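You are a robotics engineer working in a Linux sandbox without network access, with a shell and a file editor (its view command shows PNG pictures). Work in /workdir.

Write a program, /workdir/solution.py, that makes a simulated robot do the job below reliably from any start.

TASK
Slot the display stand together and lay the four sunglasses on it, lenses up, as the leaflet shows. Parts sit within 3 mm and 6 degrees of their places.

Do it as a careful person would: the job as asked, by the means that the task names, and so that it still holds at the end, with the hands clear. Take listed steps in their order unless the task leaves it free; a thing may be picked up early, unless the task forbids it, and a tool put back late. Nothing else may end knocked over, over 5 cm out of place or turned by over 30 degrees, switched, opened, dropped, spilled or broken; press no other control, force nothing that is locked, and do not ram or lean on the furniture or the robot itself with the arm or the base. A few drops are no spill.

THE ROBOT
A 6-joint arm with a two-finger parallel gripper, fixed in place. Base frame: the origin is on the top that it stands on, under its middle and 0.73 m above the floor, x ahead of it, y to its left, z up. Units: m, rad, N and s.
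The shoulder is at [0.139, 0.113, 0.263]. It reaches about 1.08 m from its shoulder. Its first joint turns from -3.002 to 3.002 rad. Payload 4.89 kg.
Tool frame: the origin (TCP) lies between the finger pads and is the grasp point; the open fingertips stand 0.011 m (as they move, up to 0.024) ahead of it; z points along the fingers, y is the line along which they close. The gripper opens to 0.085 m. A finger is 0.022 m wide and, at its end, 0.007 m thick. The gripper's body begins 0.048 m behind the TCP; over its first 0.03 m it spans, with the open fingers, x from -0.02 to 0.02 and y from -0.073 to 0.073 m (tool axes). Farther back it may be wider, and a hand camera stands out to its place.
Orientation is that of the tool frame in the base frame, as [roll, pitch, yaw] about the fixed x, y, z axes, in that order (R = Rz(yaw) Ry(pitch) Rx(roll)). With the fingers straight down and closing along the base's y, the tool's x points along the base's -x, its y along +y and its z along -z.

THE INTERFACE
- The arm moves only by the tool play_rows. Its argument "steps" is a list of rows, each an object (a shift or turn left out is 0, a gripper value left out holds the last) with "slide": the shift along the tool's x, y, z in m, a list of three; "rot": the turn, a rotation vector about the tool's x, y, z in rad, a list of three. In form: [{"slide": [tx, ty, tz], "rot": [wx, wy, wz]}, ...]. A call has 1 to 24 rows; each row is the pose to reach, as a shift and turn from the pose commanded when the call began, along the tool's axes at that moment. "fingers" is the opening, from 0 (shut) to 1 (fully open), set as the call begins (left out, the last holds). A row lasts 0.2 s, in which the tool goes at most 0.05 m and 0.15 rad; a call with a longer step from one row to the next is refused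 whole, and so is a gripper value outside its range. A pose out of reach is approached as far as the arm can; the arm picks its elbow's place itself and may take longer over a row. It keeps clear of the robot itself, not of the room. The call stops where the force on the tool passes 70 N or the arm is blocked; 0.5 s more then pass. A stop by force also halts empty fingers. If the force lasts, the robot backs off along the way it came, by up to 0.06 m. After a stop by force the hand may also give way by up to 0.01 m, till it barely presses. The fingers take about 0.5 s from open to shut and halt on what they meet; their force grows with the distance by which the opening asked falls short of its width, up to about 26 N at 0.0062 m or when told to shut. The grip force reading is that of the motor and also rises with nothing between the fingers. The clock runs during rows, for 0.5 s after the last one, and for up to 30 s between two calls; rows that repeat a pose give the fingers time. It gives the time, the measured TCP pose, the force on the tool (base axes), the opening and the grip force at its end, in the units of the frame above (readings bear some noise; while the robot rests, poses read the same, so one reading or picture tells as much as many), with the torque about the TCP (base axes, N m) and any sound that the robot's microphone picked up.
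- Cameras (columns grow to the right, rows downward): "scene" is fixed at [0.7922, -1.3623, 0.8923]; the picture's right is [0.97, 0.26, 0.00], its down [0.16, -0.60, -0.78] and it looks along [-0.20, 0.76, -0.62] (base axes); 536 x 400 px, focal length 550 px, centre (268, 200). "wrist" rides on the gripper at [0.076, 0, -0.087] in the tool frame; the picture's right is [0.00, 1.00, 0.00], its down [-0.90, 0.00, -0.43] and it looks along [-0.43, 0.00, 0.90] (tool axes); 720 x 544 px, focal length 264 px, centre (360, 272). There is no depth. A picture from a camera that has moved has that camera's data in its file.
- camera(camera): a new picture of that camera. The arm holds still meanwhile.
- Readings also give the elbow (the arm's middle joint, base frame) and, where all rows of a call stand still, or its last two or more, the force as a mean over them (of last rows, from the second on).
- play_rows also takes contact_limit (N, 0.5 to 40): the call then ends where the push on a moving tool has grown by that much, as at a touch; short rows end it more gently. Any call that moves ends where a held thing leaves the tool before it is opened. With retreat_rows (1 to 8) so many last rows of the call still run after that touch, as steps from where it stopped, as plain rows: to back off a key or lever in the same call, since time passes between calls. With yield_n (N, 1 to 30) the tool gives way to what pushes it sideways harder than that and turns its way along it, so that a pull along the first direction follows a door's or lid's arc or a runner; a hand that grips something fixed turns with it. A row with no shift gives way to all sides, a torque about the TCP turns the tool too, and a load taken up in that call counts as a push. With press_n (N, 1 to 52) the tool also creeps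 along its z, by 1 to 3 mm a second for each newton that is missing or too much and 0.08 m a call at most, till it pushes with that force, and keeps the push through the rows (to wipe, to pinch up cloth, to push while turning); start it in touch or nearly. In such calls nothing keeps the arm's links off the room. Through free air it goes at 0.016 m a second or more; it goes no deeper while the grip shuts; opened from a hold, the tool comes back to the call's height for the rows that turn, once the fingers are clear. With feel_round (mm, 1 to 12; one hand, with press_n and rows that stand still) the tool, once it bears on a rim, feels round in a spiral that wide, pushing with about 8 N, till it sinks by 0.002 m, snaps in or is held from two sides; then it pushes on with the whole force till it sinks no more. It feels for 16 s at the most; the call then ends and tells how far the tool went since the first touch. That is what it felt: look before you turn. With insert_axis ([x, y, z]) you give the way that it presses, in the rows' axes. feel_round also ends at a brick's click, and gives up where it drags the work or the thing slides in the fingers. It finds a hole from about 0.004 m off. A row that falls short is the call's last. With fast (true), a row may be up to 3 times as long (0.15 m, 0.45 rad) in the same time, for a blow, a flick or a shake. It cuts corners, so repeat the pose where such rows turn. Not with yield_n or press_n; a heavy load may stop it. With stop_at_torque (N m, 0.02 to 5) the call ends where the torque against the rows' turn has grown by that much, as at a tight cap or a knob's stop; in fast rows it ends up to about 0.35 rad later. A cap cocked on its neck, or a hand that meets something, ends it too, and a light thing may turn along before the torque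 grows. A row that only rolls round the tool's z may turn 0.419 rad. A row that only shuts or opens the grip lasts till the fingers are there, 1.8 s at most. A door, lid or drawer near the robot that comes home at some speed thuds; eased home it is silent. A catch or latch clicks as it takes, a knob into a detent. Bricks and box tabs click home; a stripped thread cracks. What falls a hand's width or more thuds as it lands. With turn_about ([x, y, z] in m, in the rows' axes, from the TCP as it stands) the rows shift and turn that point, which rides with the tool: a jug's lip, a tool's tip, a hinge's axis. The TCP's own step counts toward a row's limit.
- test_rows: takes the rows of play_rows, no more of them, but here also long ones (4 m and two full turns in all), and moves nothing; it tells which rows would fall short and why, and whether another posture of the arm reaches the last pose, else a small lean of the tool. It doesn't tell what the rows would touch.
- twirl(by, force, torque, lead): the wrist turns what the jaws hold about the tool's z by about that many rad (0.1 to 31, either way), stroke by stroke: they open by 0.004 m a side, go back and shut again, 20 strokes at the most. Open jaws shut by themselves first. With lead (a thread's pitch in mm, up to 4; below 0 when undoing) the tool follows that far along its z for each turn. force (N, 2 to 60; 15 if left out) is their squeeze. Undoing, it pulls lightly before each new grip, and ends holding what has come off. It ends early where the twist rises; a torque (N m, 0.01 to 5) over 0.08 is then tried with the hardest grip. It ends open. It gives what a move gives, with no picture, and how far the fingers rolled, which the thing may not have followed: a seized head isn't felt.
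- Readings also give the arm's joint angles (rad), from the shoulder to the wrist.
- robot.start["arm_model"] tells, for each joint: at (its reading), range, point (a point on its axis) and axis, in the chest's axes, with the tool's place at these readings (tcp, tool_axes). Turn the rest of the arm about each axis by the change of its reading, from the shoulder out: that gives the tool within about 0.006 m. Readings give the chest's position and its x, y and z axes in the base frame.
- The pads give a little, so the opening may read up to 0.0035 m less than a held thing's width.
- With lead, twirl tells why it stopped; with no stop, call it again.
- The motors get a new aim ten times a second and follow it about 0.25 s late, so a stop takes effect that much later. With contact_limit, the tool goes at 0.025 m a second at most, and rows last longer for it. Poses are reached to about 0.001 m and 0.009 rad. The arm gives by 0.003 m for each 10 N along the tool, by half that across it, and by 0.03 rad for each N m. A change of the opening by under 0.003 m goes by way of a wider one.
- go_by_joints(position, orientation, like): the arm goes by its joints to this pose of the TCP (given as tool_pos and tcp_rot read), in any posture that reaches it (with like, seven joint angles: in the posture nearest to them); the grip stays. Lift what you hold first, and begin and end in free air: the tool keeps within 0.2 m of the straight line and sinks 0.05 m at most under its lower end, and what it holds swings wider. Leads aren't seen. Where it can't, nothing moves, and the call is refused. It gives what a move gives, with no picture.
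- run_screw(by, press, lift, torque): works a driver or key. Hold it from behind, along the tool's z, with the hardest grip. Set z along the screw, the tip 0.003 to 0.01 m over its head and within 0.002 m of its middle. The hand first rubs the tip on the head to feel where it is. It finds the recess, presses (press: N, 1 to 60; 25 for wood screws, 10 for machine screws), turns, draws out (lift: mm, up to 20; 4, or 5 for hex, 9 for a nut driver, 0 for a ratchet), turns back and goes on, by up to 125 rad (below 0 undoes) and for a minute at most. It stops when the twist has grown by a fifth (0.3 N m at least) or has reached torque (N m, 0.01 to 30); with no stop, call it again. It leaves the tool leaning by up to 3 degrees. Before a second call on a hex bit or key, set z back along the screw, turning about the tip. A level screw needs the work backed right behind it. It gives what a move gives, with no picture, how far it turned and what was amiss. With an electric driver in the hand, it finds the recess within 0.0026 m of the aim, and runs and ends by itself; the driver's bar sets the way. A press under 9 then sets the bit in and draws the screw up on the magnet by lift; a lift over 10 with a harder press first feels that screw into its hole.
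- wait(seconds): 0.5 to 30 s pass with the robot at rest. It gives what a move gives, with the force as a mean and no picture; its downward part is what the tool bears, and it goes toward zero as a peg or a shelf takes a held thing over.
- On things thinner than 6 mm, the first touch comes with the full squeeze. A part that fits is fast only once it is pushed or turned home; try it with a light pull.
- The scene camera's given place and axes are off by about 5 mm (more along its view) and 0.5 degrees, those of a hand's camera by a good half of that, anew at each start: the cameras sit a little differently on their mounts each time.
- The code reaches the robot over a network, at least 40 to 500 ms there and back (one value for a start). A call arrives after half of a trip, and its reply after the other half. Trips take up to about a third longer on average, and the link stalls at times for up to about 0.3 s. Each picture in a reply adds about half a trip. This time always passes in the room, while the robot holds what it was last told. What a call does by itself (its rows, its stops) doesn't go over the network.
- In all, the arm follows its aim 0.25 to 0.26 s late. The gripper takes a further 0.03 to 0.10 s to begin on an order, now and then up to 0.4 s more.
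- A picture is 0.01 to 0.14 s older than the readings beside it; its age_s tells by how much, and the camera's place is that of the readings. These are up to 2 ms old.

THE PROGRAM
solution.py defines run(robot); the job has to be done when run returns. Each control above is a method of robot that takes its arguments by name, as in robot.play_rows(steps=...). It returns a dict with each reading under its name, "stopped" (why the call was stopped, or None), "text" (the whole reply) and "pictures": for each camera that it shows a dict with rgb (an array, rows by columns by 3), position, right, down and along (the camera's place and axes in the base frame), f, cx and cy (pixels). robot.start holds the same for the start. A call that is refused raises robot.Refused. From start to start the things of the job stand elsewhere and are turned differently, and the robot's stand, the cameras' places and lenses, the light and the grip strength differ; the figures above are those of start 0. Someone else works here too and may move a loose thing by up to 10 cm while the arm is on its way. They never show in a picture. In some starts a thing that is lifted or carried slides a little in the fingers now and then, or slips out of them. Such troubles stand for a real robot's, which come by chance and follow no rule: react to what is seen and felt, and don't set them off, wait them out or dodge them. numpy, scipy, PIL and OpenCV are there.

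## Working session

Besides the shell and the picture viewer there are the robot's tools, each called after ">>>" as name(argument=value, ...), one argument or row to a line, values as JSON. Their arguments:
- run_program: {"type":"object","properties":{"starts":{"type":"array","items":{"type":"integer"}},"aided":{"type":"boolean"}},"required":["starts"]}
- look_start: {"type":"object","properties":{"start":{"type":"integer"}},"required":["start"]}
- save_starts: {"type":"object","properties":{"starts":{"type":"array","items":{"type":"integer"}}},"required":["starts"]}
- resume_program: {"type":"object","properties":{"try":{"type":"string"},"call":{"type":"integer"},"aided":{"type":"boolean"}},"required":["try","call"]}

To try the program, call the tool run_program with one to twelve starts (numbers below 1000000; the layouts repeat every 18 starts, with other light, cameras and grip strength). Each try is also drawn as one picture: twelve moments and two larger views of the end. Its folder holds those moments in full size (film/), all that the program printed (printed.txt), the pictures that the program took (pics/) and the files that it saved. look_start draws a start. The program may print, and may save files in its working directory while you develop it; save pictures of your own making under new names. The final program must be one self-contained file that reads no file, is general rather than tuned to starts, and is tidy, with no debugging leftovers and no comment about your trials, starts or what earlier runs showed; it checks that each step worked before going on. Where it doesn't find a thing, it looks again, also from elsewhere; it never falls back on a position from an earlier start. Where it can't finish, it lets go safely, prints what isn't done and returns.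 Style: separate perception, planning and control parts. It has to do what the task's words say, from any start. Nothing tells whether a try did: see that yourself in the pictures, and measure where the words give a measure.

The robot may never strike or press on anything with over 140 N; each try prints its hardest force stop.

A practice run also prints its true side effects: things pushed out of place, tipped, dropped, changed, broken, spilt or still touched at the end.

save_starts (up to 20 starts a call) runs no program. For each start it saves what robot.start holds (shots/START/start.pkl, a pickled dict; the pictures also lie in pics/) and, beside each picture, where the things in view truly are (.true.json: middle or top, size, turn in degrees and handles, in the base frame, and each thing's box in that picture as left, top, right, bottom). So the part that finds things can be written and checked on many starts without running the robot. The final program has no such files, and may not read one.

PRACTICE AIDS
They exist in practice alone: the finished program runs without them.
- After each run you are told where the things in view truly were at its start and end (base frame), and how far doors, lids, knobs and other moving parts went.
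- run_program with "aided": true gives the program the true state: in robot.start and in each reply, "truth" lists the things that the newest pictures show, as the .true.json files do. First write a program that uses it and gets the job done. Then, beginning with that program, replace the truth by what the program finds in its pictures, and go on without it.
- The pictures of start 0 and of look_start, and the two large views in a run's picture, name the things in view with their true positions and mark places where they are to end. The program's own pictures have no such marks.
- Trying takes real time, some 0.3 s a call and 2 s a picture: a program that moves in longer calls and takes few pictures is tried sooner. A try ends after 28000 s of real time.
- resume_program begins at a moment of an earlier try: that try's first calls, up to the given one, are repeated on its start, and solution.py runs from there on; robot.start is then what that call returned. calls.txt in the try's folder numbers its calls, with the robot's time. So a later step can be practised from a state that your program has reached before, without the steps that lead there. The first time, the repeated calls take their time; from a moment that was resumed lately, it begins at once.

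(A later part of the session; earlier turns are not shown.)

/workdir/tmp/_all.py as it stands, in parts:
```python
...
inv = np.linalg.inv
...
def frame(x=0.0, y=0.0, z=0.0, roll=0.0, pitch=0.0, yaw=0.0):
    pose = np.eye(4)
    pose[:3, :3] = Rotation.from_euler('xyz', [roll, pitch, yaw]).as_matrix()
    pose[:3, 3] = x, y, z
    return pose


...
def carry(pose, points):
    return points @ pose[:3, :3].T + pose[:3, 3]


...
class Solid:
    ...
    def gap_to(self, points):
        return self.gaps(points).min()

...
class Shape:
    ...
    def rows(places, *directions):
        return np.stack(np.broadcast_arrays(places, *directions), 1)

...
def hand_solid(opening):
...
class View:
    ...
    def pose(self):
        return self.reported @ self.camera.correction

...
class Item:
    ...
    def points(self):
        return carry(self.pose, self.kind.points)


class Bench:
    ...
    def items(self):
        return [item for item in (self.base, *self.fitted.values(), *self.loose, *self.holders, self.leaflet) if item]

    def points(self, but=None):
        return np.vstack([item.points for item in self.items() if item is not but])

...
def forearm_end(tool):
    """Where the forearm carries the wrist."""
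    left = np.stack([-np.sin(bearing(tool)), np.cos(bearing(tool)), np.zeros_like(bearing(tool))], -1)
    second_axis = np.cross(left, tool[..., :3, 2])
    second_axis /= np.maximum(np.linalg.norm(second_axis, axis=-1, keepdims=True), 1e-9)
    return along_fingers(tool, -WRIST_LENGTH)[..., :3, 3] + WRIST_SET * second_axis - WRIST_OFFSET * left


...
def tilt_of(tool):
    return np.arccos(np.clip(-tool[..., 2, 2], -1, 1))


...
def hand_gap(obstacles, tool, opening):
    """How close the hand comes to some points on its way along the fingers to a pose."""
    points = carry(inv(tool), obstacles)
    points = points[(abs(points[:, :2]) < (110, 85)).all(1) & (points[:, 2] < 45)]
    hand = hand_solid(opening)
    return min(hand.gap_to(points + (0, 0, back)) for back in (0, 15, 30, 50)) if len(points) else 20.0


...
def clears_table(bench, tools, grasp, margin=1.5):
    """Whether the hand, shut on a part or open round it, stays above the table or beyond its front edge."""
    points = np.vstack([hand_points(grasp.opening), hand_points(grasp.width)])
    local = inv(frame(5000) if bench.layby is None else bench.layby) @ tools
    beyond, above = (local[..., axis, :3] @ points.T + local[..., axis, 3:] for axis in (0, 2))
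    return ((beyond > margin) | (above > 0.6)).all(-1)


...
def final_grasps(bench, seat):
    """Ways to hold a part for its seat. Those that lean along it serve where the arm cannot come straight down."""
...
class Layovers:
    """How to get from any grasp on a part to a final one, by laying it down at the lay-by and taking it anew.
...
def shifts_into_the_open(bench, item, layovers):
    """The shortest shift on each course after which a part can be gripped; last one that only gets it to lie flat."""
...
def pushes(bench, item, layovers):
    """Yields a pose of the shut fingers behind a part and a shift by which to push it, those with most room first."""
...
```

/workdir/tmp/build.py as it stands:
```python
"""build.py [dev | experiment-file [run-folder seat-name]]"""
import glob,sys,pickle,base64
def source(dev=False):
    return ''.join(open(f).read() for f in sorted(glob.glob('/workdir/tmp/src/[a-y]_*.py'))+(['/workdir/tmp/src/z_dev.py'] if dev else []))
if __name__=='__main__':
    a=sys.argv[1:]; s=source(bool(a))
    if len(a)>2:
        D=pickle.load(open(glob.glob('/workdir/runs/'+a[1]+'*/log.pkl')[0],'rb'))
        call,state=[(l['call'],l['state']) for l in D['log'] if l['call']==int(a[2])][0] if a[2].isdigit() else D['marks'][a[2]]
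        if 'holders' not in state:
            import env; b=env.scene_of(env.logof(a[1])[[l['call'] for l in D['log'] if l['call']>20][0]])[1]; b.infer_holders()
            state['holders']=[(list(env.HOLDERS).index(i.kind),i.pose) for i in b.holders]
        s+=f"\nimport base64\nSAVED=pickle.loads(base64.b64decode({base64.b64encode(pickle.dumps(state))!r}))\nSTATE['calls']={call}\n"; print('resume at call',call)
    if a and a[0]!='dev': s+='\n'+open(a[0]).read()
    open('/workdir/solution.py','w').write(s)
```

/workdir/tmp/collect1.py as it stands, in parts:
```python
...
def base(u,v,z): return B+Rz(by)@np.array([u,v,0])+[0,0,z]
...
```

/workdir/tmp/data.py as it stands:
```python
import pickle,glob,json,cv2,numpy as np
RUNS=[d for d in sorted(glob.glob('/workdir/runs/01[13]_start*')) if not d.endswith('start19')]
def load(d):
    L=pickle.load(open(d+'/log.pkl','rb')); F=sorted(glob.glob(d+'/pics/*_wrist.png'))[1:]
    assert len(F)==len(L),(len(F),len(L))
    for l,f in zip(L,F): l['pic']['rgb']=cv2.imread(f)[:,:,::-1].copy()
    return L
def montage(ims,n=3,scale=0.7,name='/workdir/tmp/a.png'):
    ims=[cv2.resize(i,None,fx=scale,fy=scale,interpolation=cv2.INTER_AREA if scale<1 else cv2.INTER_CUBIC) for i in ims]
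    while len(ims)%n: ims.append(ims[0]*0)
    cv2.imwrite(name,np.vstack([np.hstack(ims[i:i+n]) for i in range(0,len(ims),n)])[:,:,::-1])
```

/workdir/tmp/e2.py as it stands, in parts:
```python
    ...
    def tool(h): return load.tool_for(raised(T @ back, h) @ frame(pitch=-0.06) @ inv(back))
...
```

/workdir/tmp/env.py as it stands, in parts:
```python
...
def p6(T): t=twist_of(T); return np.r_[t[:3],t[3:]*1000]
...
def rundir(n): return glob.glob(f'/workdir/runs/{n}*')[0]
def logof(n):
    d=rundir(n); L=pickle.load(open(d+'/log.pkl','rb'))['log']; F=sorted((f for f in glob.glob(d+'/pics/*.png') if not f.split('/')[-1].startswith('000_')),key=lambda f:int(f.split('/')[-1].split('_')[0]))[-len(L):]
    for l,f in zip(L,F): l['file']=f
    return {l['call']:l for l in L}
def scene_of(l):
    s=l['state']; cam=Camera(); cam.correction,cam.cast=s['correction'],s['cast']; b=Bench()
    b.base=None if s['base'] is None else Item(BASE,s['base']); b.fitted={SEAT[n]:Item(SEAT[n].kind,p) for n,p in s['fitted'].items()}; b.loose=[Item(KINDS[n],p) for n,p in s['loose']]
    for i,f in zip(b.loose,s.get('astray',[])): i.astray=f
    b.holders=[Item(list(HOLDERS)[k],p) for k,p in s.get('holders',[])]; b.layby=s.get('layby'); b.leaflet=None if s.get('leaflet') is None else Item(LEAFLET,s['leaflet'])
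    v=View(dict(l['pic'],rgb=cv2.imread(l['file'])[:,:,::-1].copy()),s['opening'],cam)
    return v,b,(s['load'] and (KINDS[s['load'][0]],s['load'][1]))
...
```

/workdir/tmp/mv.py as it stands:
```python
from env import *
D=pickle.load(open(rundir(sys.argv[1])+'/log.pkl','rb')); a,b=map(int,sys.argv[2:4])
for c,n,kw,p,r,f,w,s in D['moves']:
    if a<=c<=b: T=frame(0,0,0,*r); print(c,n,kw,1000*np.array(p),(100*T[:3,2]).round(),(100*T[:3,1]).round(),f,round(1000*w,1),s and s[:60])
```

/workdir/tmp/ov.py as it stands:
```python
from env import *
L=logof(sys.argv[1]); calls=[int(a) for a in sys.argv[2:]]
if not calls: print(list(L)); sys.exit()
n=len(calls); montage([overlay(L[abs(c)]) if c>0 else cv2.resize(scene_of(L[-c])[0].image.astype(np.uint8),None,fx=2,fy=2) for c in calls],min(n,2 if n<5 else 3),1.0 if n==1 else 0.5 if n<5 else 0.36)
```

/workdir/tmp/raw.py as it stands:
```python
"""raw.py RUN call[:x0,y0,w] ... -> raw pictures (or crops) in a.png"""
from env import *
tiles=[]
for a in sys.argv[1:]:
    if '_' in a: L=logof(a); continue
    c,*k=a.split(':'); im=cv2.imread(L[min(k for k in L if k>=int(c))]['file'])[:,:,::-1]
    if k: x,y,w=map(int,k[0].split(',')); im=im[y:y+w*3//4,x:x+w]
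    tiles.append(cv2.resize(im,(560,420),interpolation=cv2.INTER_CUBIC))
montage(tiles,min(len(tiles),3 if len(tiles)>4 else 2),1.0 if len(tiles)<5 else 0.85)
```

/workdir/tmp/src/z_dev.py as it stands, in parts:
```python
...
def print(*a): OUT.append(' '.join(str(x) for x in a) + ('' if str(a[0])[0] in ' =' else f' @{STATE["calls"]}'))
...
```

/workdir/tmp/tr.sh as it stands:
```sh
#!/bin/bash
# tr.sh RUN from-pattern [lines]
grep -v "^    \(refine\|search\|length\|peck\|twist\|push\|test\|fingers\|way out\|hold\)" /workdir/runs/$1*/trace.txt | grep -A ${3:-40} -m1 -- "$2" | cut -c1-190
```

View /workdir/tmp/a.png

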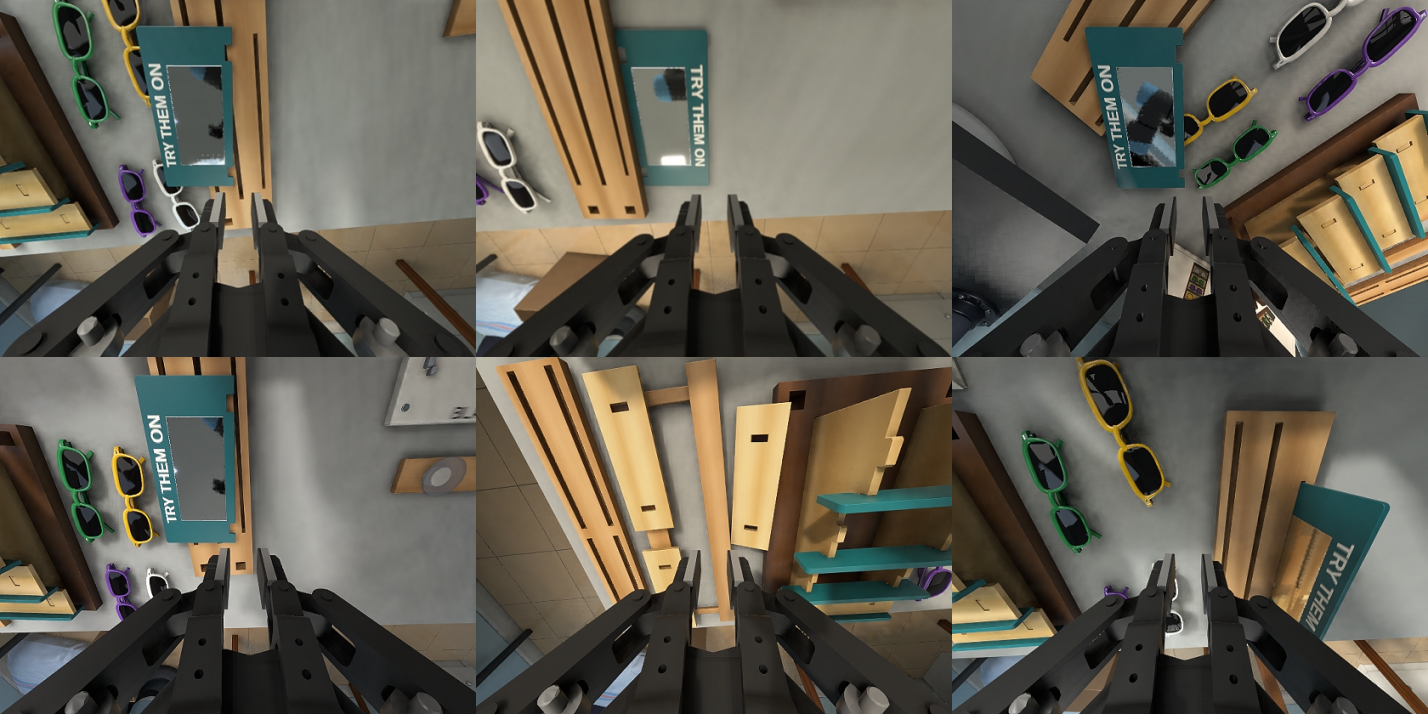

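```bash
cd /workdir/tmp; ./tr.sh 059_start102 "DROP 724" 60; echo; ./tr.sh 059_start101 "== yellow" 25; echo; ./tr.sh 059_start98 "DROP 659" 40
```

```text
  DROP 724 white sunglasses [ 507.5 -214.8   61.7] in stand [104.1 231.   61.7]
white sunglasses: the white sunglasses slipped out of the fingers @726
    anyway ['0.79,0.79*0.59/459', '0.80,0.80*0.57/459', '0.78,0.77*0.57/462'] [ 521.8 -206.2   11. ]
    anyway ['0.83,0.82*0.60/232', '0.69,0.67*0.70/104', '0.61,0.60*0.78/161'] [ 522.1 -206.1   12. ]
  examine 739 True [ 520.1 -214.    18.6] [-96.   28.   -2.3] [-26.8 -88.7  37.7]
    no grasp [ 520.1 -214.    18.6]
  shoved 744 [ 595.7 -236.1   44.7] [  -0.   -0. -100.] [-4.8  1.4  0. ] room 24.7
    anyway ['0.70,0.68*0.74/120', '0.86,0.85*0.57/233', '0.82,0.80*0.50/230'] [ 583.5 -217.9   18.5]
  examine 748 True [ 517.  -213.3   19.8] [-95.8  28.5  -1.8] [-27.1 -88.6  37.7]
    no grasp [ 517.  -213.3   19.8]
  shoved 753 [ 595.9 -236.8   45.6] [   0.   -0. -100.] [-4.8  1.4  0. ] room 24.7
    anyway ['0.76,0.76*0.77/119', '0.75,0.74*0.77/123', '0.75,0.72*0.74/126'] [ 581.2 -216.9   18.5]
  examine 757 True [ 514.4 -212.9   19.9] [-95.8  28.7  -0.8] [-26.7 -88.2  38.7]
    no grasp [ 514.4 -212.9   19.9]
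  shoved 762 [ 590.  -235.5   45.1] [  -0.   -0. -100.] [-4.8  1.4  0. ] room 21.0
    anyway ['0.86,0.85*0.71/128', '0.80,0.78*0.75/118', '0.81,0.80*0.62/121'] [ 584.  -216.4    8.4]
  examine 766 True [ 519.4 -213.7   19.2] [-96.   28.   -1.4] [-26.4 -88.6  38.2]
    anyway ['0.90,0.90*0.48/234', '0.76,0.74*0.39/208', '0.76,0.73*0.37/171'] [ 519.2 -206.1   10.3]
  examine 770 True [ 520.4 -214.    19.4] [-96.   27.9  -2.2] [-26.7 -88.8  37.6]
    no grasp [ 520.4 -214.    19.4]
  shoved 775 [ 596.1 -236.    45.5] [   0.    0. -100.] [-4.8  1.4  0. ] room 25.4
    anyway ['0.90,0.90*0.51/232', '0.72,0.69*0.50/125', '0.60,0.59*0.50/126'] [ 519.1 -206.1   10.3]
  examine 779 True [ 517.  -213.3   20. ] [-95.9  28.4  -1.2] [-26.7 -88.4  38.5]
    no grasp [ 517.  -213.3   20. ]
  shoved 784 [ 590.9 -241.5   44. ] [  -0.   -0. -100.] [-4.8  1.4  0. ] room 18.1
    anyway ['0.81,0.80*0.77/123', '0.82,0.81*0.63/234', '0.67,0.66*0.75/140'] [ 582.7 -216.5   14.6]
  examine 788 True [ 519.7 -213.8   19.5] [-96.   28.1  -1.5] [-26.6 -88.8  37.6]
    no grasp [ 519.7 -213.8   19.5]
  shoved 793 [ 597.1 -242.7   43.7] [   0.   -0. -100.] [-4.8  1.4  0. ] room 23.1
    anyway ['0.91,0.91*0.48/232', '0.63,0.61*0.67/133', '0.67,0.65*0.51/142'] [ 519.2 -206.1   10.5]
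  examine 797 True [ 517.  -213.2   19.9] [-95.8  28.5  -1.7] [-27.  -88.5  38. ]
    no grasp [ 517.  -213.2   19.9]
  shoved 802 [ 590.9 -241.5   44.2] [   0.    0. -100.] [-4.8  1.4  0. ] room 18.2
    anyway ['0.85,0.84*0.73/140', '0.94,0.94*0.61/232', '0.75,0.72*0.62/115'] [ 583.8 -216.1   10.6]
  examine 806 True [ 583.2 -227.     9.2] [99.5 -3.6 -9.8] [  0.2 -93.5  35.6]
    anyway ['0.70,0.68*0.40/204', '0.72,0.71*0.37/194', '0.62,0.58*0.39/231'] [ 522.7 -206.3    7.2]
  examine 810 False [ 583.2 -227.     9.2] [99.5 -3.6 -9.8] [  0.2 -93.5  35.6]
white sunglasses: the white sunglasses is not where it was @810
    anyway ['0.81,0.81*0.62/411', '0.80,0.80*0.55/409', '0.80,0.80*0.55/409'] [ 519.9 -209.    11.4]
    anyway ['0.79,0.78*0.82/233', '0.80,0.79*0.41/229', '0.79,0.75*0.42/200'] [ 519.7 -205.4   13.6]
  examine 824 True [ 519.8 -213.9   19.6] [-96.   28.2  -0.6] [-26.3 -88.7  37.9]
    no grasp [ 519.8 -213.9   19.6]
  shoved 829 [ 597.2 -230.4   44.6] [  -0.   -0. -100.] [-4.8  1.4  0. ] room 28.9
    anyway ['0.93,0.93*0.52/234', '0.83,0.82*0.54/228', '0.76,0.75*0.45/133'] [ 519.1 -206.1    9.9]
  examine 833 True [ 517.  -213.2   19.3] [-95.8  28.4  -2.5] [-27.2 -88.6  37.6]
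    no grasp [ 517.  -213.2   19.3]
  shoved 838 [ 597.6 -230.9   45.6] [   0.   -0. -100.] [-4.8  1.4  0. ] room 28.9
    anyway ['0.69,0.69*0.79/136', '0.69,0.68*0.70/138', '0.68,0.67*0.68/135'] [ 580.8 -216.5   12.9]
  examine 842 True [ 519.5 -213.9   18.9] [-95.9  28.2  -1.6] [-26.7 -88.8  37.5]
    no grasp [ 519.5 -213.9   18.9]
  shoved 847 [ 596.9 -230.3   44.6] [   0.    0. -100.] [-4.8  1.4  0. ] room 28.6
    anyway ['0.69,0.69*0.74/141', '0.61,0.60*0.80/143', '0.65,0.64*0.70/138'] [ 581.3 -215.7   15.3]
  examine 851 True [ 516.6 -213.2   19.8] [-95.9  28.4  -1.5] [-26.8 -88.5  38.1]
    no grasp [ 516.6 -213.2   19.8]
  shoved 856 [ 582.3 -242.    45.1] [  -0.   -0. -100.] [-4.8  1.4  0. ] room 11.1
    anyway ['0.79,0.75*0.73/128', '0.61,0.60*0.79/145', '0.91,0.90*0.49/227'] [ 581.  -216.    16.6]
  examine 860 True [ 517.7 -214.    18.6] [-96.2  27.3  -1.2] [-25.6 -88.8  38.2]
    no grasp [ 517.7 -214.    18.6]
  shoved 865 [ 587.  -243.    43.7] [   0.   -0. -100.] [-4.8  1.4  0. ] room 14.4
    anyway ['0.73,0.71*0.71/137', '0.83,0.82*0.59/227', '0.88,0.88*0.55/233'] [ 580.  -215.    15.9]
  examine 869 True [ 517.5 -213.8   19.1] [-96.2  27.2  -0.9] [-25.4 -88.9  38. ]

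== yellow sunglasses call 733 clock 1808.5 cpu 263
    grasp True 35 [37. -0. 38.] [-24.   0. -97.] cost 0.0 room 20.0 at [ 200.8 -197.4   10.1] tilt 0.24
yellow sunglasses: something is in the way @759
  placed yellow sunglasses False [ -2.4   1.8   0.  -15.3   5.8 -45.3]
yellow sunglasses: does not sit right yet @786
    grasp True 35 [33. -0. 38.] [   0.    0. -100.] cost 0.0 room 7.6 at [ 259.4 -384.5  120. ] tilt 0.02
  placed yellow sunglasses True [ -0.2   0.   -0.  -28.5   0.5  -6.2]
== rail of step 1 call 804 clock 1955.4 cpu 277
  placed rail of step 1 True [ 0.4 -0.2 -0.  -7.4 -0.1  0.4]
== rail of step 2 call 807 clock 1962.0 cpu 277
  placed rail of step 2 True [ 0.6 -0.3  0.  -7.3 -0.  -4. ]
== rail of step 3 call 809 clock 1965.9 cpu 278
  placed rail of step 3 True [ 0.7 -0.2 -0.  -6.5 -0.  -5.8]
== rail of step 4 call 811 clock 1970.0 cpu 279
  placed rail of step 4 True [ 0.7  0.   0.  -5.7 -0.  -2.2]
== board of step 1 call 813 clock 1974.2 cpu 280
  placed board of step 1 True [0.4 0.2 0.  0.2 0.  3.2]
== board of step 2 call 816 clock 1980.5 cpu 281
  placed board of step 2 True [ 0.4 -0.1 -0.   0.1 -0.  -1.6]
== board of step 3 call 819 clock 1985.5 cpu 282
  placed board of step 3 True [0.5 0.5 0.  1.1 0.  0.2]
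== board of step 4 call 822 clock 1990.6 cpu 283
  placed board of step 4 True [ 0.3 -0.4 -0.   1.7  0.  -1. ]
== sign call 825 clock 1995.9 cpu 284
    anyway ['0.85,0.80*0.97/551', '0.83,0.78*0.97/552', '0.67,0.62*0.89/373'] [380.7  62.7   2.2]
  examine 830 True [381.   62.7   2. ] [-99.8   5.7  -0. ] [ 5.7 99.8  0. ]

  DROP 659 purple sunglasses [ 491.5 -208.2   61.7] in stand [ 51.9 230.6  61.7]
purple sunglasses: the purple sunglasses slipped out of the fingers @661
    anyway ['0.73,0.72*0.75/449', '0.72,0.70*0.76/455', '0.74,0.73*0.74/448'] [ 502.5 -208.6   27.6]
    anyway ['0.78,0.77*0.88/236', '0.74,0.71*0.87/236', '0.72,0.71*0.82/236'] [ 503.8 -206.    23.2]
  examine 675 True [ 504.9 -202.    33.9] [ 97.6  -4.1 -21.5] [17.6 72.9 66.2]
    no grasp [ 504.9 -202.    33.9]
  shoved 680 [ 491.7 -230.7   55.4] [   0.    0. -100.] [ 4.7 19.4  0. ] room 4.1
    anyway ['0.95,0.94*0.98/236', '0.95,0.94*0.98/236', '0.69,0.67*0.88/236'] [ 502.4 -191.6   26.5]
  examine 685 True [ 505.8 -186.4   34.8] [ 93.4 -28.4 -21.8] [35.7 69.1 62.8]
    no grasp [ 505.8 -186.4   34.8]
  shoved 690 [ 486.4 -210.9   56.8] [   0.    0. -100.] [ 9.2 17.8  0. ] room 5.6
    anyway ['0.64,0.61*0.70/112', '0.58,0.55*0.71/232', '0.55,0.52*0.70/120'] [ 508.1 -177.3   38.8]
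  examine 695 True [ 512.6 -172.3   27.8] [-86.5  49.9  -5.5] [ 41.5  64.7 -64. ]
    anyway ['0.59,0.57*0.59/201', '0.63,0.61*0.54/167', '0.68,0.65*0.49/162'] [ 498.9 -182.3   34.7]
  examine 699 True [ 503.8 -174.7   40.5] [ 85.2 -51.4  -9.6] [52.3 82.8 20.4]
    anyway ['0.95,0.95*0.99/236', '0.76,0.75*0.80/236', '0.71,0.70*0.72/236'] [ 505.8 -175.4   26.2]
  examine 703 True [ 510.4 -171.2   34.5] [ 82.7 -52.2 -20.9] [52.2 57.5 62.9]
purple sunglasses: the purple sunglasses is not where it was @703
    anyway ['0.75,0.75*0.92/398', '0.81,0.81*0.82/398', '0.72,0.72*0.83/400'] [ 505.4 -175.4   25.8]
    anyway ['0.66,0.62*0.69/99', '0.58,0.56*0.72/230', '0.59,0.55*0.66/102'] [ 512.9 -172.9   42.2]
  examine 716 True [ 510.4 -171.2   34.1] [ 82.7 -52.1 -21.3] [52.3 57.1 63.3]
    no grasp [ 510.4 -171.2   34.1]
  shoved 721 [ 485.3 -189.8   55.9] [   0.    0. -100.] [13.5 14.7  0. ] room 5.2
    anyway ['0.90,0.90*0.96/236', '0.68,0.64*0.72/97', '0.66,0.63*0.68/119'] [ 516.7 -165.2   23.5]
  examine 726 True [ 522.  -162.9   32. ] [ 58.5 -79.4 -16.4] [66.2 35.1 66.2]
    no grasp [ 522.  -162.9   32. ]
  shoved 731 [ 495.8 -176.8   55.5] [   0.    0. -100.] [17.7  9.4  0. ] room 5.0
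    anyway ['0.88,0.87*0.96/236', '0.87,0.86*0.95/236', '0.77,0.77*0.87/236'] [ 530.1 -158.6   19.7]
  examine 735 True [ 533.9 -157.4   29.4] [ 63.3 -75.5 -17.1] [53.6 26.8 80.1]
    grasp True 35 [-34.  -0.  33.] [  -0.    0. -100.] cost 1.77 room 2.1 at [ 533.9 -157.4   29.4] tilt 0.64
purple sunglasses: the fingers met something on the way to the purple sunglasses @741
    anyway ['0.88,0.88*0.95/236', '0.83,0.83*0.91/236', '0.75,0.74*0.85/236'] [ 529.8 -158.9   20.2]
  examine 756 True [ 533.7 -157.5   29.6] [ 63.3 -75.6 -16.7] [53.8 27.4 79.7]
    grasp True 35 [-38.  -0.  33.] [ 24.   0. -97.] cost 1.79 room 2.5 at [ 533.7 -157.5   29.6] tilt 0.62
purple sunglasses: the fingers met something on the way to the purple sunglasses @762
    anyway ['0.86,0.86*0.97/236', '0.85,0.84*0.97/236', '0.78,0.77*0.84/236'] [ 530.  -158.9   19.8]
  examine 777 True [ 533.9 -157.5   29.2] [ 63.1 -75.7 -16.9] [54.2 27.5 79.4]
    grasp True 35 [-36.  -0.  33.] [ 12.   0. -99.] cost 1.79 room 2.3 at [ 533.9 -157.5   29.2] tilt 0.63
purple sunglasses: the fingers met something on the way to the purple sunglasses @783
    anyway ['0.87,0.87*0.97/236', '0.84,0.84*0.92/236', '0.80,0.79*0.82/236'] [ 530.1 -158.8   20. ]
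  examine 797 True [ 534.  -157.5   29.6] [ 63.2 -75.6 -17.1] [53.9 27.1 79.7]
```

```bash
cd /workdir/tmp; python3 raw.py 059_start102 736:200,100,320 738:200,100,320 059_start98 754:200,100,320 755:200,100,320; grep -A22 "== yellow" ../runs/059_start101/trace.txt | head -30 | cut -c1-170; grep -A18 "== yellow" ../runs/059_start98/trace.txt | head -22 | cut -c1-170
```

```text
== yellow sunglasses call 733 clock 1808.5 cpu 263
    search 0.97,0.97*0.95/118 0.65,0.59*0.62/118 0.41,0.37*0.46/118 0.36,0.34*0.45/118 0.34,0.32*0.40/118 [-0.1 -0.1  0.1 -6.2  0.1 -2.6]
    length 0.97,0.97*0.95/118 [-0.1 -0.1  0.1 -5.7  0.1 -2.6]
    test 737 3 [ 229.1 -190.1   38.4] [   0.    -0.6 -100. ] [-100.    -3.1    0. ] 1.42 would fall short: row 1, 2, 3 (row 1: the arm would meet the robot's body; short 
    test 738 3 [ 229.  -189.1   37.3] [  0.2  -6.6 -99.8] [-100.    -3.1    0. ] 1.41 would fall short: row 1, 2, 3 (row 1: the arm would meet the robot's body; short by 
    test 739 3 [ 227.  -190.1   38.2] [ 12.   -0.2 -99.3] [-99.2  -3.2 -12. ] 1.58 would fall short: row 1, 2, 3 (row 1: the arm would meet the robot's body; short by 0.0
    test 740 3 [ 231.2 -190.1   38.2] [-12.   -1.  -99.3] [-99.2  -3.   12. ] 1.29 would fall short: row 3 (row 3: the arm would meet the robot's body; short by 0.02 m an
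    test 741 3 [ 229.  -188.3   36.2] [  0.4 -12.6 -99.2] [-100.    -3.1    0. ] 1.4 would fall short: row 1, 2, 3 (row 1: the arm would meet the robot's body; short by 0
    test 742 3 [ 227.1 -189.2   37.2] [ 12.1  -6.2 -99.1] [-99.2  -3.2 -12. ] 1.57 would fall short: row 1, 2, 3 (row 1: the arm would meet the robot's body; short by 0.0
    test 743 3 [ 231.  -189.1   37.2] [-11.7  -7.  -99.1] [-99.2  -3.   12. ] 1.28 would fall short: row 2, 3 (row 2: the arm would meet the robot's body; short by 0.02 m
    test 744 3 [ 227.2 -188.3   36. ] [ 12.3 -12.2 -98.5] [-99.2  -3.2 -12. ] 1.56 would fall short: row 1, 2, 3 (row 1: the arm would meet the robot's body; short by 0.0
    test 745 3 [ 230.9 -188.2   36. ] [-11.5 -13.  -98.5] [-99.2  -3.   12. ] 1.27 would fall short: row 1, 2, 3 (row 1: the arm would meet the robot's body; short by 0.0
    test 746 3 [ 229.  -187.5   35. ] [  0.6 -18.5 -98.3] [-100.    -3.1    0. ] 1.39 would fall short: row 1, 2, 3 (row 1: the arm would meet the robot's body; short by 
    test 747 3 [ 227.3 -187.6   34.9] [ 12.3 -18.1 -97.6] [-99.2  -3.2 -12. ] 1.55 would fall short: row 1, 2, 3 (row 1: the arm would meet the robot's body; short by 0.0
    test 748 3 [ 224.9 -190.2   37.9] [ 23.8   0.1 -97.1] [-97.1  -3.2 -23.8] 1.75 would fall short: row 1, 2, 3 (row 1: the arm would meet the robot's body; short by 0.0
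    grasp True 35 [37. -0. 38.] [-24.   0. -97.] cost 0.0 room 20.0 at [ 200.8 -197.4   10.1] tilt 0.24
    way out [0. 0.]
    refine 0.98,0.98*0.76/118 [-0.1 -0.1  0.3 -2.8  0.7  1.7]
    fingers 0 34.7 [-0.2  0.7  0. ]
yellow sunglasses: something is in the way @759
    refine 0.85,0.82*0.69/6509 [ 0.3  0.1 -0.   0.  -0.  -1.3]
    refine 0.89,0.85*0.92/543 [-0.1  0.1  0.   0.   0.  -2.4]
    length 0.44,0.36*0.51/105 [-0.3  0.1  0.  -1.4 -0.1  3. ]
== yellow sunglasses call 939 clock 2110.6 cpu 415
    search 0.99,0.99*0.92/98 0.75,0.73*0.65/93 0.57,0.55*0.59/81 0.55,0.54*0.58/81 0.58,0.52*0.54/87 [-0.3 -0.3  0.1 -0.6  0.  -3.4]
    length 0.99,0.99*0.92/98 [-0.2 -0.3  0.1 -0.9  0.  -3.4]
    grasp True 35 [-34.  -0.  33.] [  -0.    0. -100.] cost 0.3 room 16.4 at [ 331.8 -218.2   10.1] tilt 0.0
    way out [0. 0.]
    refine 0.95,0.95*0.91/98 [ 0.2 -0.3  0.2 -1.4 10.1  0.3]
    fingers 0 34.7 [ 0.3  0.4 -0.3]
yellow sunglasses: something is in the way @953
    refine 0.33,0.27*0.00/6778 [-0.2 -0.1 -0.  -0.   0.   0. ]
    search 0.77,0.74*0.63/6879 0.65,0.61*0.61/6905 0.56,0.50*0.44/6934 0.52,0.47*0.45/6902 0.46,0.40*0.21/6762 [ 33.3 -25.5  -0.    0.   -0.   23. ]
    refine 0.58,0.50*0.53/862 [-1.8  1.2  0.  -0.  -0.   0.2]
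    anyway ['0.90,0.86*0.81/855', '0.90,0.86*0.81/855', '0.89,0.86*0.81/854'] [ 422.6 -156.4   22.1]
    search 0.39,0.34*0.47/284 0.30,0.29*0.50/290 0.35,0.30*0.39/590 0.34,0.30*0.37/588 0.53,0.47*0.11/589 [-128.5  235.4   -0.     0.     0.  -239.7]
    length 0.69,0.68*0.91/106 [ 2.1  0.6 -0.2 -2.9  0.2 -2.6]
    search 0.88,0.88*0.92/107 0.86,0.86*0.90/104 0.67,0.61*0.84/103 [  1.8   0.8  -3.5  -3.5 -56.4   5. ]
    refine 0.74,0.70*0.66/1188 [ 0.   0.1  0.   0.  -0.  -1.7]
    peck 968 1 [-0.4 -0.1 30.6  3.2  3.5  1.2] [0.3 0.  1.2]
    peck 970 1 [-0.3  0.6 30.6  4.2  3.5  1.3] [ 0.1 -0.8  2.3]
    peck 972 1 [-0.  -0.5 30.7  3.2  3.5  1.2] [0.2 0.3 0.1]
```

View /workdir/tmp/a.png

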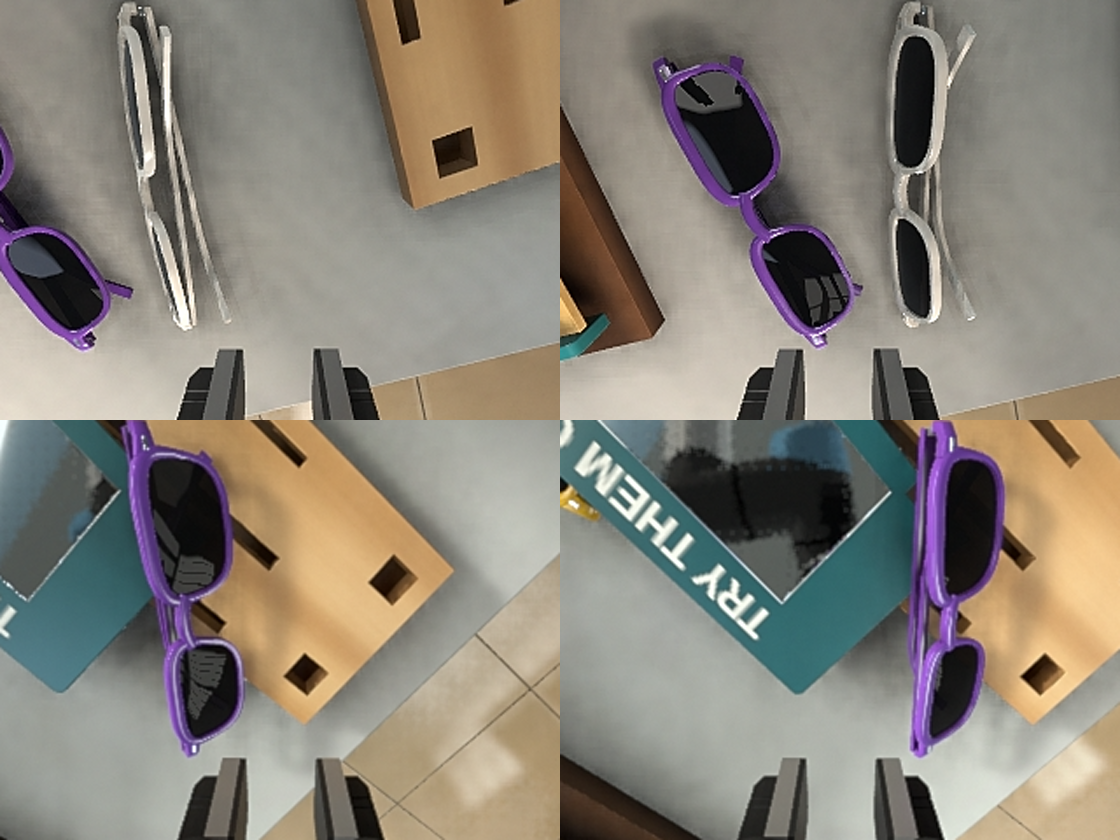

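```bash
cd /workdir/tmp; python3 mv.py 059_start98 944 955; python3 mv.py 059_start101 752 761; python3 ov.py 059_start98 941 956 958 960
```

```text
944 24 {'fingers': 0.5294117647058824} [ 302.5 -218.7   79.9] [  -0.   -0. -100.] [ 26. -97.   0.] [-0.8, 0.5, -0.2] 45.1 None
945 7 {'fingers': 0.5294117647058824} [ 298.8 -219.4   78.8] [  -0.   -0. -100.] [   9. -100.    0.] [0.6, -0.2, 0.2] 45.1 None
947 11 {'contact_limit': 4} [ 298.9 -218.9   33.4] [  -0.   -0. -100.] [   9. -100.    0.] [-0.3, 0.0, 0.1] 45.1 None
948 2 {'fingers': 0.0} [ 298.9 -219.    33.5] [  -0.   -0. -100.] [   9. -100.    0.] [0.3, 0.4, -0.3] 34.7 None
949 5 {} [ 298.4 -218.4   64.3] [  -0.   -0. -100.] [   9. -100.    0.] [-0.7, 0.4, 0.3] 34.7 None
950 7 {} [ 298.7 -218.2  207.9] [  -0.    0. -100.] [   9. -100.   -0.] [-0.3, 0.4, -0.9] 34.7 None
951 24 {} [ 325.9 -314.   207.4] [   0.    0. -100.] [65. 76.  0.] [-0.2, 0.0, -0.2] 34.7 None
952 23 {} [ 350.  -406.4  207.3] [  -2.    0. -100.] [-100.    0.    2.] [-6.5, 0.3, 1.5] 34.7 None
953 7 {'contact_limit': 5} [ 351.1 -406.2  180. ] [  -0.   -0. -100.] [-100.    0.    0.] [-2.1, -0.4, 0.1] 34.7 stopped in row 6: the force on the tool changed by as much a
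954 6 {} [ 351.6 -406.1  219.9] [  -0.   -0. -100.] [-100.    0.    0.] [-1.1, -0.2, 0.1] 34.7 None
955 22 {} [ 500.5 -439.5  330.3] [  -0.   -0. -100.] [ -0. 100.  -0.] [-0.5, 0.2, -0.2] 34.7 None
753 11 {'contact_limit': 4} [ 237.6 -193.9   37.3] [-23.  -2. -97.] [ -3. 100.  -1.] [0.9, 0.6, 0.9] 45.6 None
754 2 {'fingers': 0.0} [ 237.5 -193.8   37.3] [-24.  -1. -97.] [ -3. 100.  -0.] [-0.2, 0.7, 0.0] 34.7 None
755 1 {} [ 237.8 -193.8   38.7] [-24.  -1. -97.] [ -3. 100.  -0.] [-0.2, 0.4, -0.2] 34.7 None
756 5 {} [ 237.8 -194.1   70. ] [-24.  -1. -97.] [ -3. 100.  -0.] [-0.4, 0.0, 0.2] 34.7 None
757 7 {} [ 238.2 -191.9  215.2] [-24.  -1. -97.] [ -3. 100.  -0.] [-1.5, -0.1, -0.2] 34.5 None
758 18 {} [ 261.4 -423.2  214.5] [ -1.  23. -97.] [100.   4.  -0.] [0.2, 0.2, 0.1] 34.5 None
759 7 {'contact_limit': 5} [ 261.5 -423.8  186.4] [ -1.  24. -97.] [100.   5.   0.] [0.6, 0.1, -0.2] 34.5 stopped in row 5: the force on the tool changed by as much a
760 6 {} [ 260.7 -423.6  225.3] [ -1.  24. -97.] [100.   4.  -0.] [0.5, 0.1, -0.1] 34.5 None
761 22 {} [ 379.5 -383.8  329.8] [   0.   -0. -100.] [  0. 100.  -0.] [0.6, -0.2, -0.2] 34.5 NoneTraceback (most recent call last):
  File "/workdir/tmp/ov.py", line 4, in <module>
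    n=len(calls); montage([overlay(L[abs(c)]) if c>0 else cv2.resize(scene_of(L[-c])[0].image.astype(np.uint8),None,fx=2,fy=2) for c in calls],min(n,2 if n<5 else 3),1.0 if n==1 else 0.5 if n<5 else 0.36)
                                   ~^^^^^^^^
KeyError: 941
```

View /workdir/tmp/a.png

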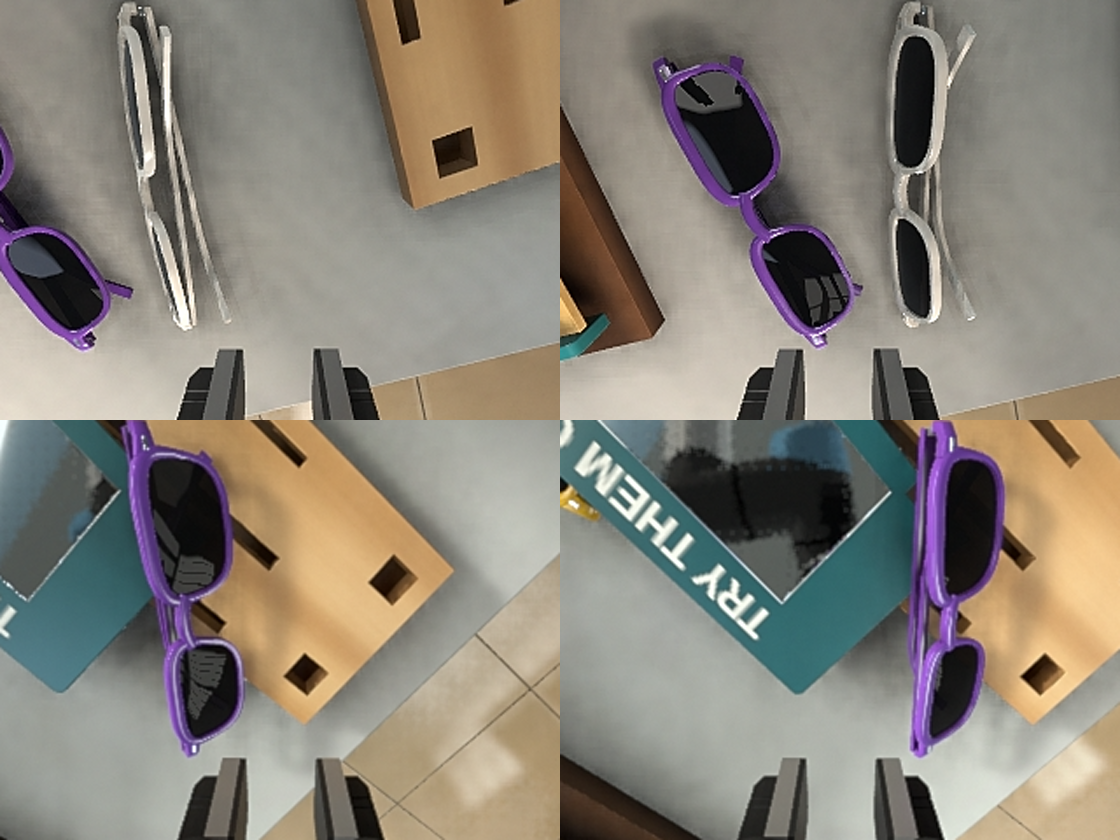

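```bash
cd /workdir/tmp; cat > t101.py <<'E'
from env import *
for run,c,cl in (('059_start101',759,752),('059_start98',953,946)):
    L=logof(run); M={m[0]:m for m in pickle.load(open(rundir(run)+'/log.pkl','rb'))['moves']}
    v,b,h=scene_of(L[cl]); m=M[c]; T=frame(*1000*np.array(m[3]),*m[4])
    print(run, 'tool',T[:3,3],'base',p6(b.base.pose),'leaflet',b.leaflet and p6(b.leaflet.pose), 'forearm', forearm_end(T))
    for i in b.items():
        g=hand_solid(35).gap_to(carry(inv(T),i.points))
        if g<60: print('  ',i.kind.name,i.middle,round(g,1))
    print(sorted(k for k in L if abs(k-c)<25))
E
python3 t101.py; python3 raw.py 059_start98 937 941 946 956 059_start101 752 762
```

```text
059_start101 tool [ 261.5 -423.8  186.4] base [ 347.22 -383.41    0.      0.      0.     40.01] leaflet None forearm [ 118.3  -403.86  445.08]
   cheek [ 344.87 -433.27   46.63] 52.9
   rail [ 288.51 -386.37  103.53] 43.2
   board [ 259.67 -386.95  107.  ] 51.2
   post [ 217.12 -460.8    81.32] 30.2
   purple sunglasses [ 320.21 -384.75   98.03] 53.2
[736, 752, 762, 764, 766, 768, 771]
059_start98 tool [ 351.1 -406.2  180. ] base [ 440.1  -439.63   -0.      0.     -0.      0.55] leaflet [ 217.19 -431.32   -0.     -0.     -0.    129.51] forearm [ 192.1  -358.16  421.96]
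   cheek [ 434.48 -389.78   46.63] 48.2
   rail [ 380.76 -440.11  103.53] 38.7
   board [ 352.55 -439.68  107.  ] 46.6
   post [ 307.18 -367.83   81.32] 25.6
   purple sunglasses [ 413.76 -439.56   98.04] 54.5
[931, 939, 942, 946, 956, 958, 960, 962, 965]
```

View /workdir/tmp/a.png

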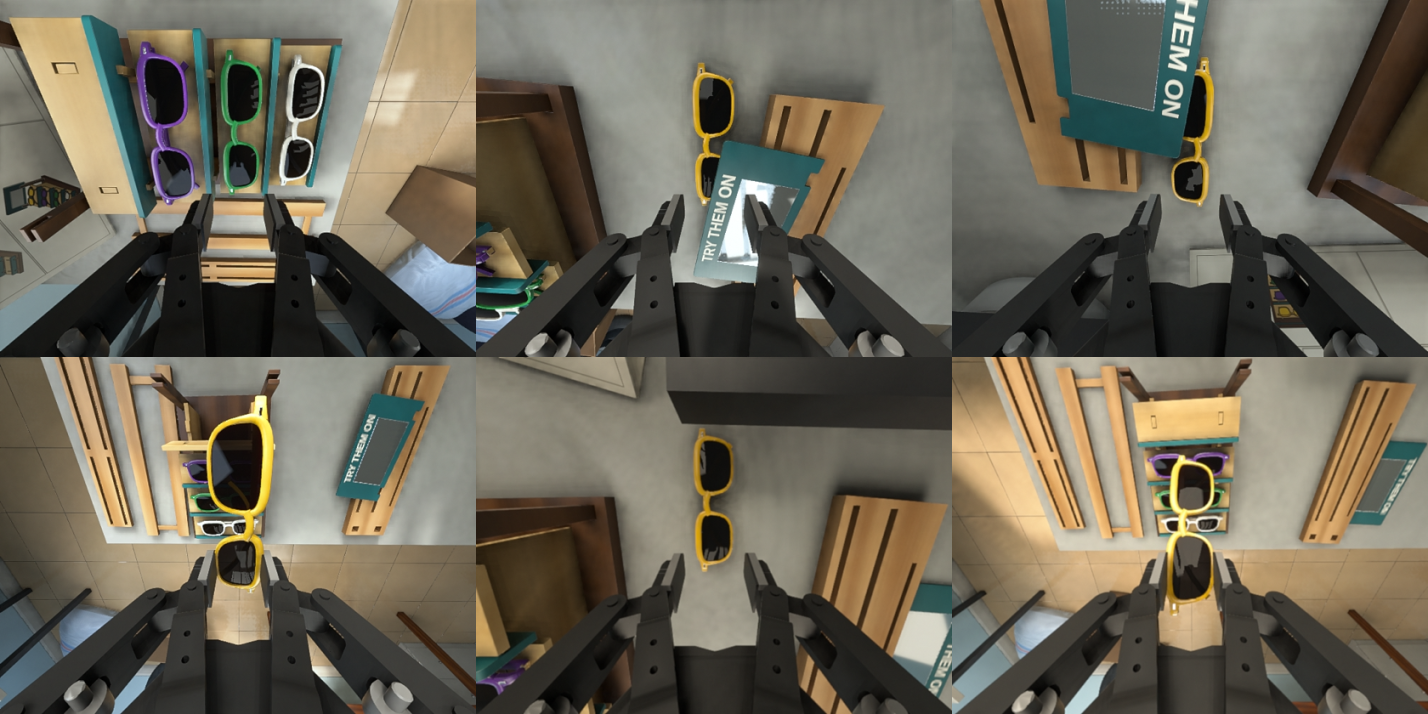

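```bash
cd /workdir/tmp; grep -l "something is in the way" ../runs/0[45]*/trace.txt | tr '\n' ' '; cat > why.py <<'E'
from env import *
def state(run,call,name):
    L=logof(run); l=L[min(k for k in L if k>=call)]; v,b,h=scene_of(l)
    seat=SEAT[name]; item=[i for i in b.loose if i.kind is seat.kind and i.astray][0]
    return b,seat,item
if __name__=='__main__':
    b,seat,item=state(sys.argv[1],int(sys.argv[2]),sys.argv[3]); kind=item.kind
    print(item.middle,item.pose[:3,:3].T, 'layby',p6(b.layby))
    t=time.time(); lay=Layovers(b,kind,final_grasps(b,seat)); print('t',time.time()-t, 'finite',np.isfinite(lay.to_do).sum(),len(lay.to_do))
    obstacles=b.points(but=item); rows=[]
    for turn in kind.turns:
        for g,td in zip(lay.grasps,lay.to_do):
            T=item.pose@turn@g.tool
            if tilt_of(T)<1.0: rows.append((hand_gap(obstacles,T,g.opening),clears_table(b,T,g),td,tilt_of(T),g))
    rows.sort(key=lambda r:(not r[1],-min(r[0],1),r[2],r[3]))
    seen={}
    for r in rows:
        g=r[4]; k=(g.width,bool(r[1]),r[0]>0.6,np.isfinite(r[2])); seen[k]=seen.get(k,0)+1
        if seen[k]<4: print(f'room {r[0]:.1f} table {r[1]} todo {r[2]:.1f} tilt {r[3]:.2f} w {g.width}',g.tool[:3,3].round(),(100*g.tool[:3,2]).round())
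    print(seen)
    print('shifts',[s[:2,3] for s in shifts_into_the_open(b,item,lay)])
    print('push',[(t[:3,3],s[:2,3]) for t,s in itertools.islice(pushes(b,item,lay),2)])
E
echo; python3 why.py 059_start102 746 "white sunglasses"; python3 why.py 059_start98 432 sign;  python3 why.py 059_start101 452 sign
```

```text
../runs/052_start85/trace.txt ../runs/059_start101/trace.txt ../runs/059_start98/trace.txt 
[ 515.28 -212.59   18.58] [[-0.96  0.28 -0.02]
 [-0.09 -0.37 -0.93]
 [-0.27 -0.89  0.38]] layby [649.56 133.26   0.    -0.     0.     0.15]
t 13.515537023544312 finite 591 608
{}
shifts [array([-4.8,  1.4]), array([-4.86,  1.16]), array([-4.72,  1.64]), array([ 4.8, -1.4]), array([ 4.86, -1.16]), array([ 4.72, -1.64]), array([-1.4, -4.8]), array([1.4, 4.8]), array([ -5.79, -19.14])]
push [(array([ 590.92, -234.72,   44.72]), array([-4.8,  1.4])), (array([ 594.28, -235.7 ,   44.72]), array([-4.8,  1.4]))]
[ 423.6  -166.91   24.  ] [[ 0.99 -0.11  0.  ]
 [-0.    0.    1.  ]
 [-0.11 -0.99  0.  ]] layby [648.63  89.85   0.    -0.     0.    -0.48]
t 4.68735408782959 finite 318 395
room -1.5 table True todo 6.4 tilt 0.79 w 15.6 [ 87.  13. -66.] [ -0. -71.  71.]
room -1.5 table True todo 6.7 tilt 0.79 w 15.6 [ 87.  13. -66.] [ -0. -71.  71.]
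room -2.4 table True todo 6.7 tilt 0.79 w 15.6 [ 87. -13. -66.] [ 0. 71. 71.]
{(15.6, True, np.False_, np.True_): 4}
shifts []
push []
[380.94  62.62   2.  ] [[ 1.   -0.06  0.  ]
 [ 0.    0.   -1.  ]
 [ 0.06  1.    0.  ]] layby [568.86 277.95  -0.     0.     0.     6.88]
t 4.63725209236145 finite 348 395
room -4.9 table False todo 6.4 tilt 0.79 w 15.6 [ 87.  13. -66.] [ -0. -71.  71.]
room -4.9 table False todo 6.7 tilt 0.79 w 15.6 [ 87.  13. -66.] [ -0. -71.  71.]
room -5.7 table False todo 9.1 tilt 0.79 w 15.6 [ 87. -13. -66.] [ 0. 71. 71.]
{(15.6, False, np.False_, np.True_): 4}
shifts []
push []
```

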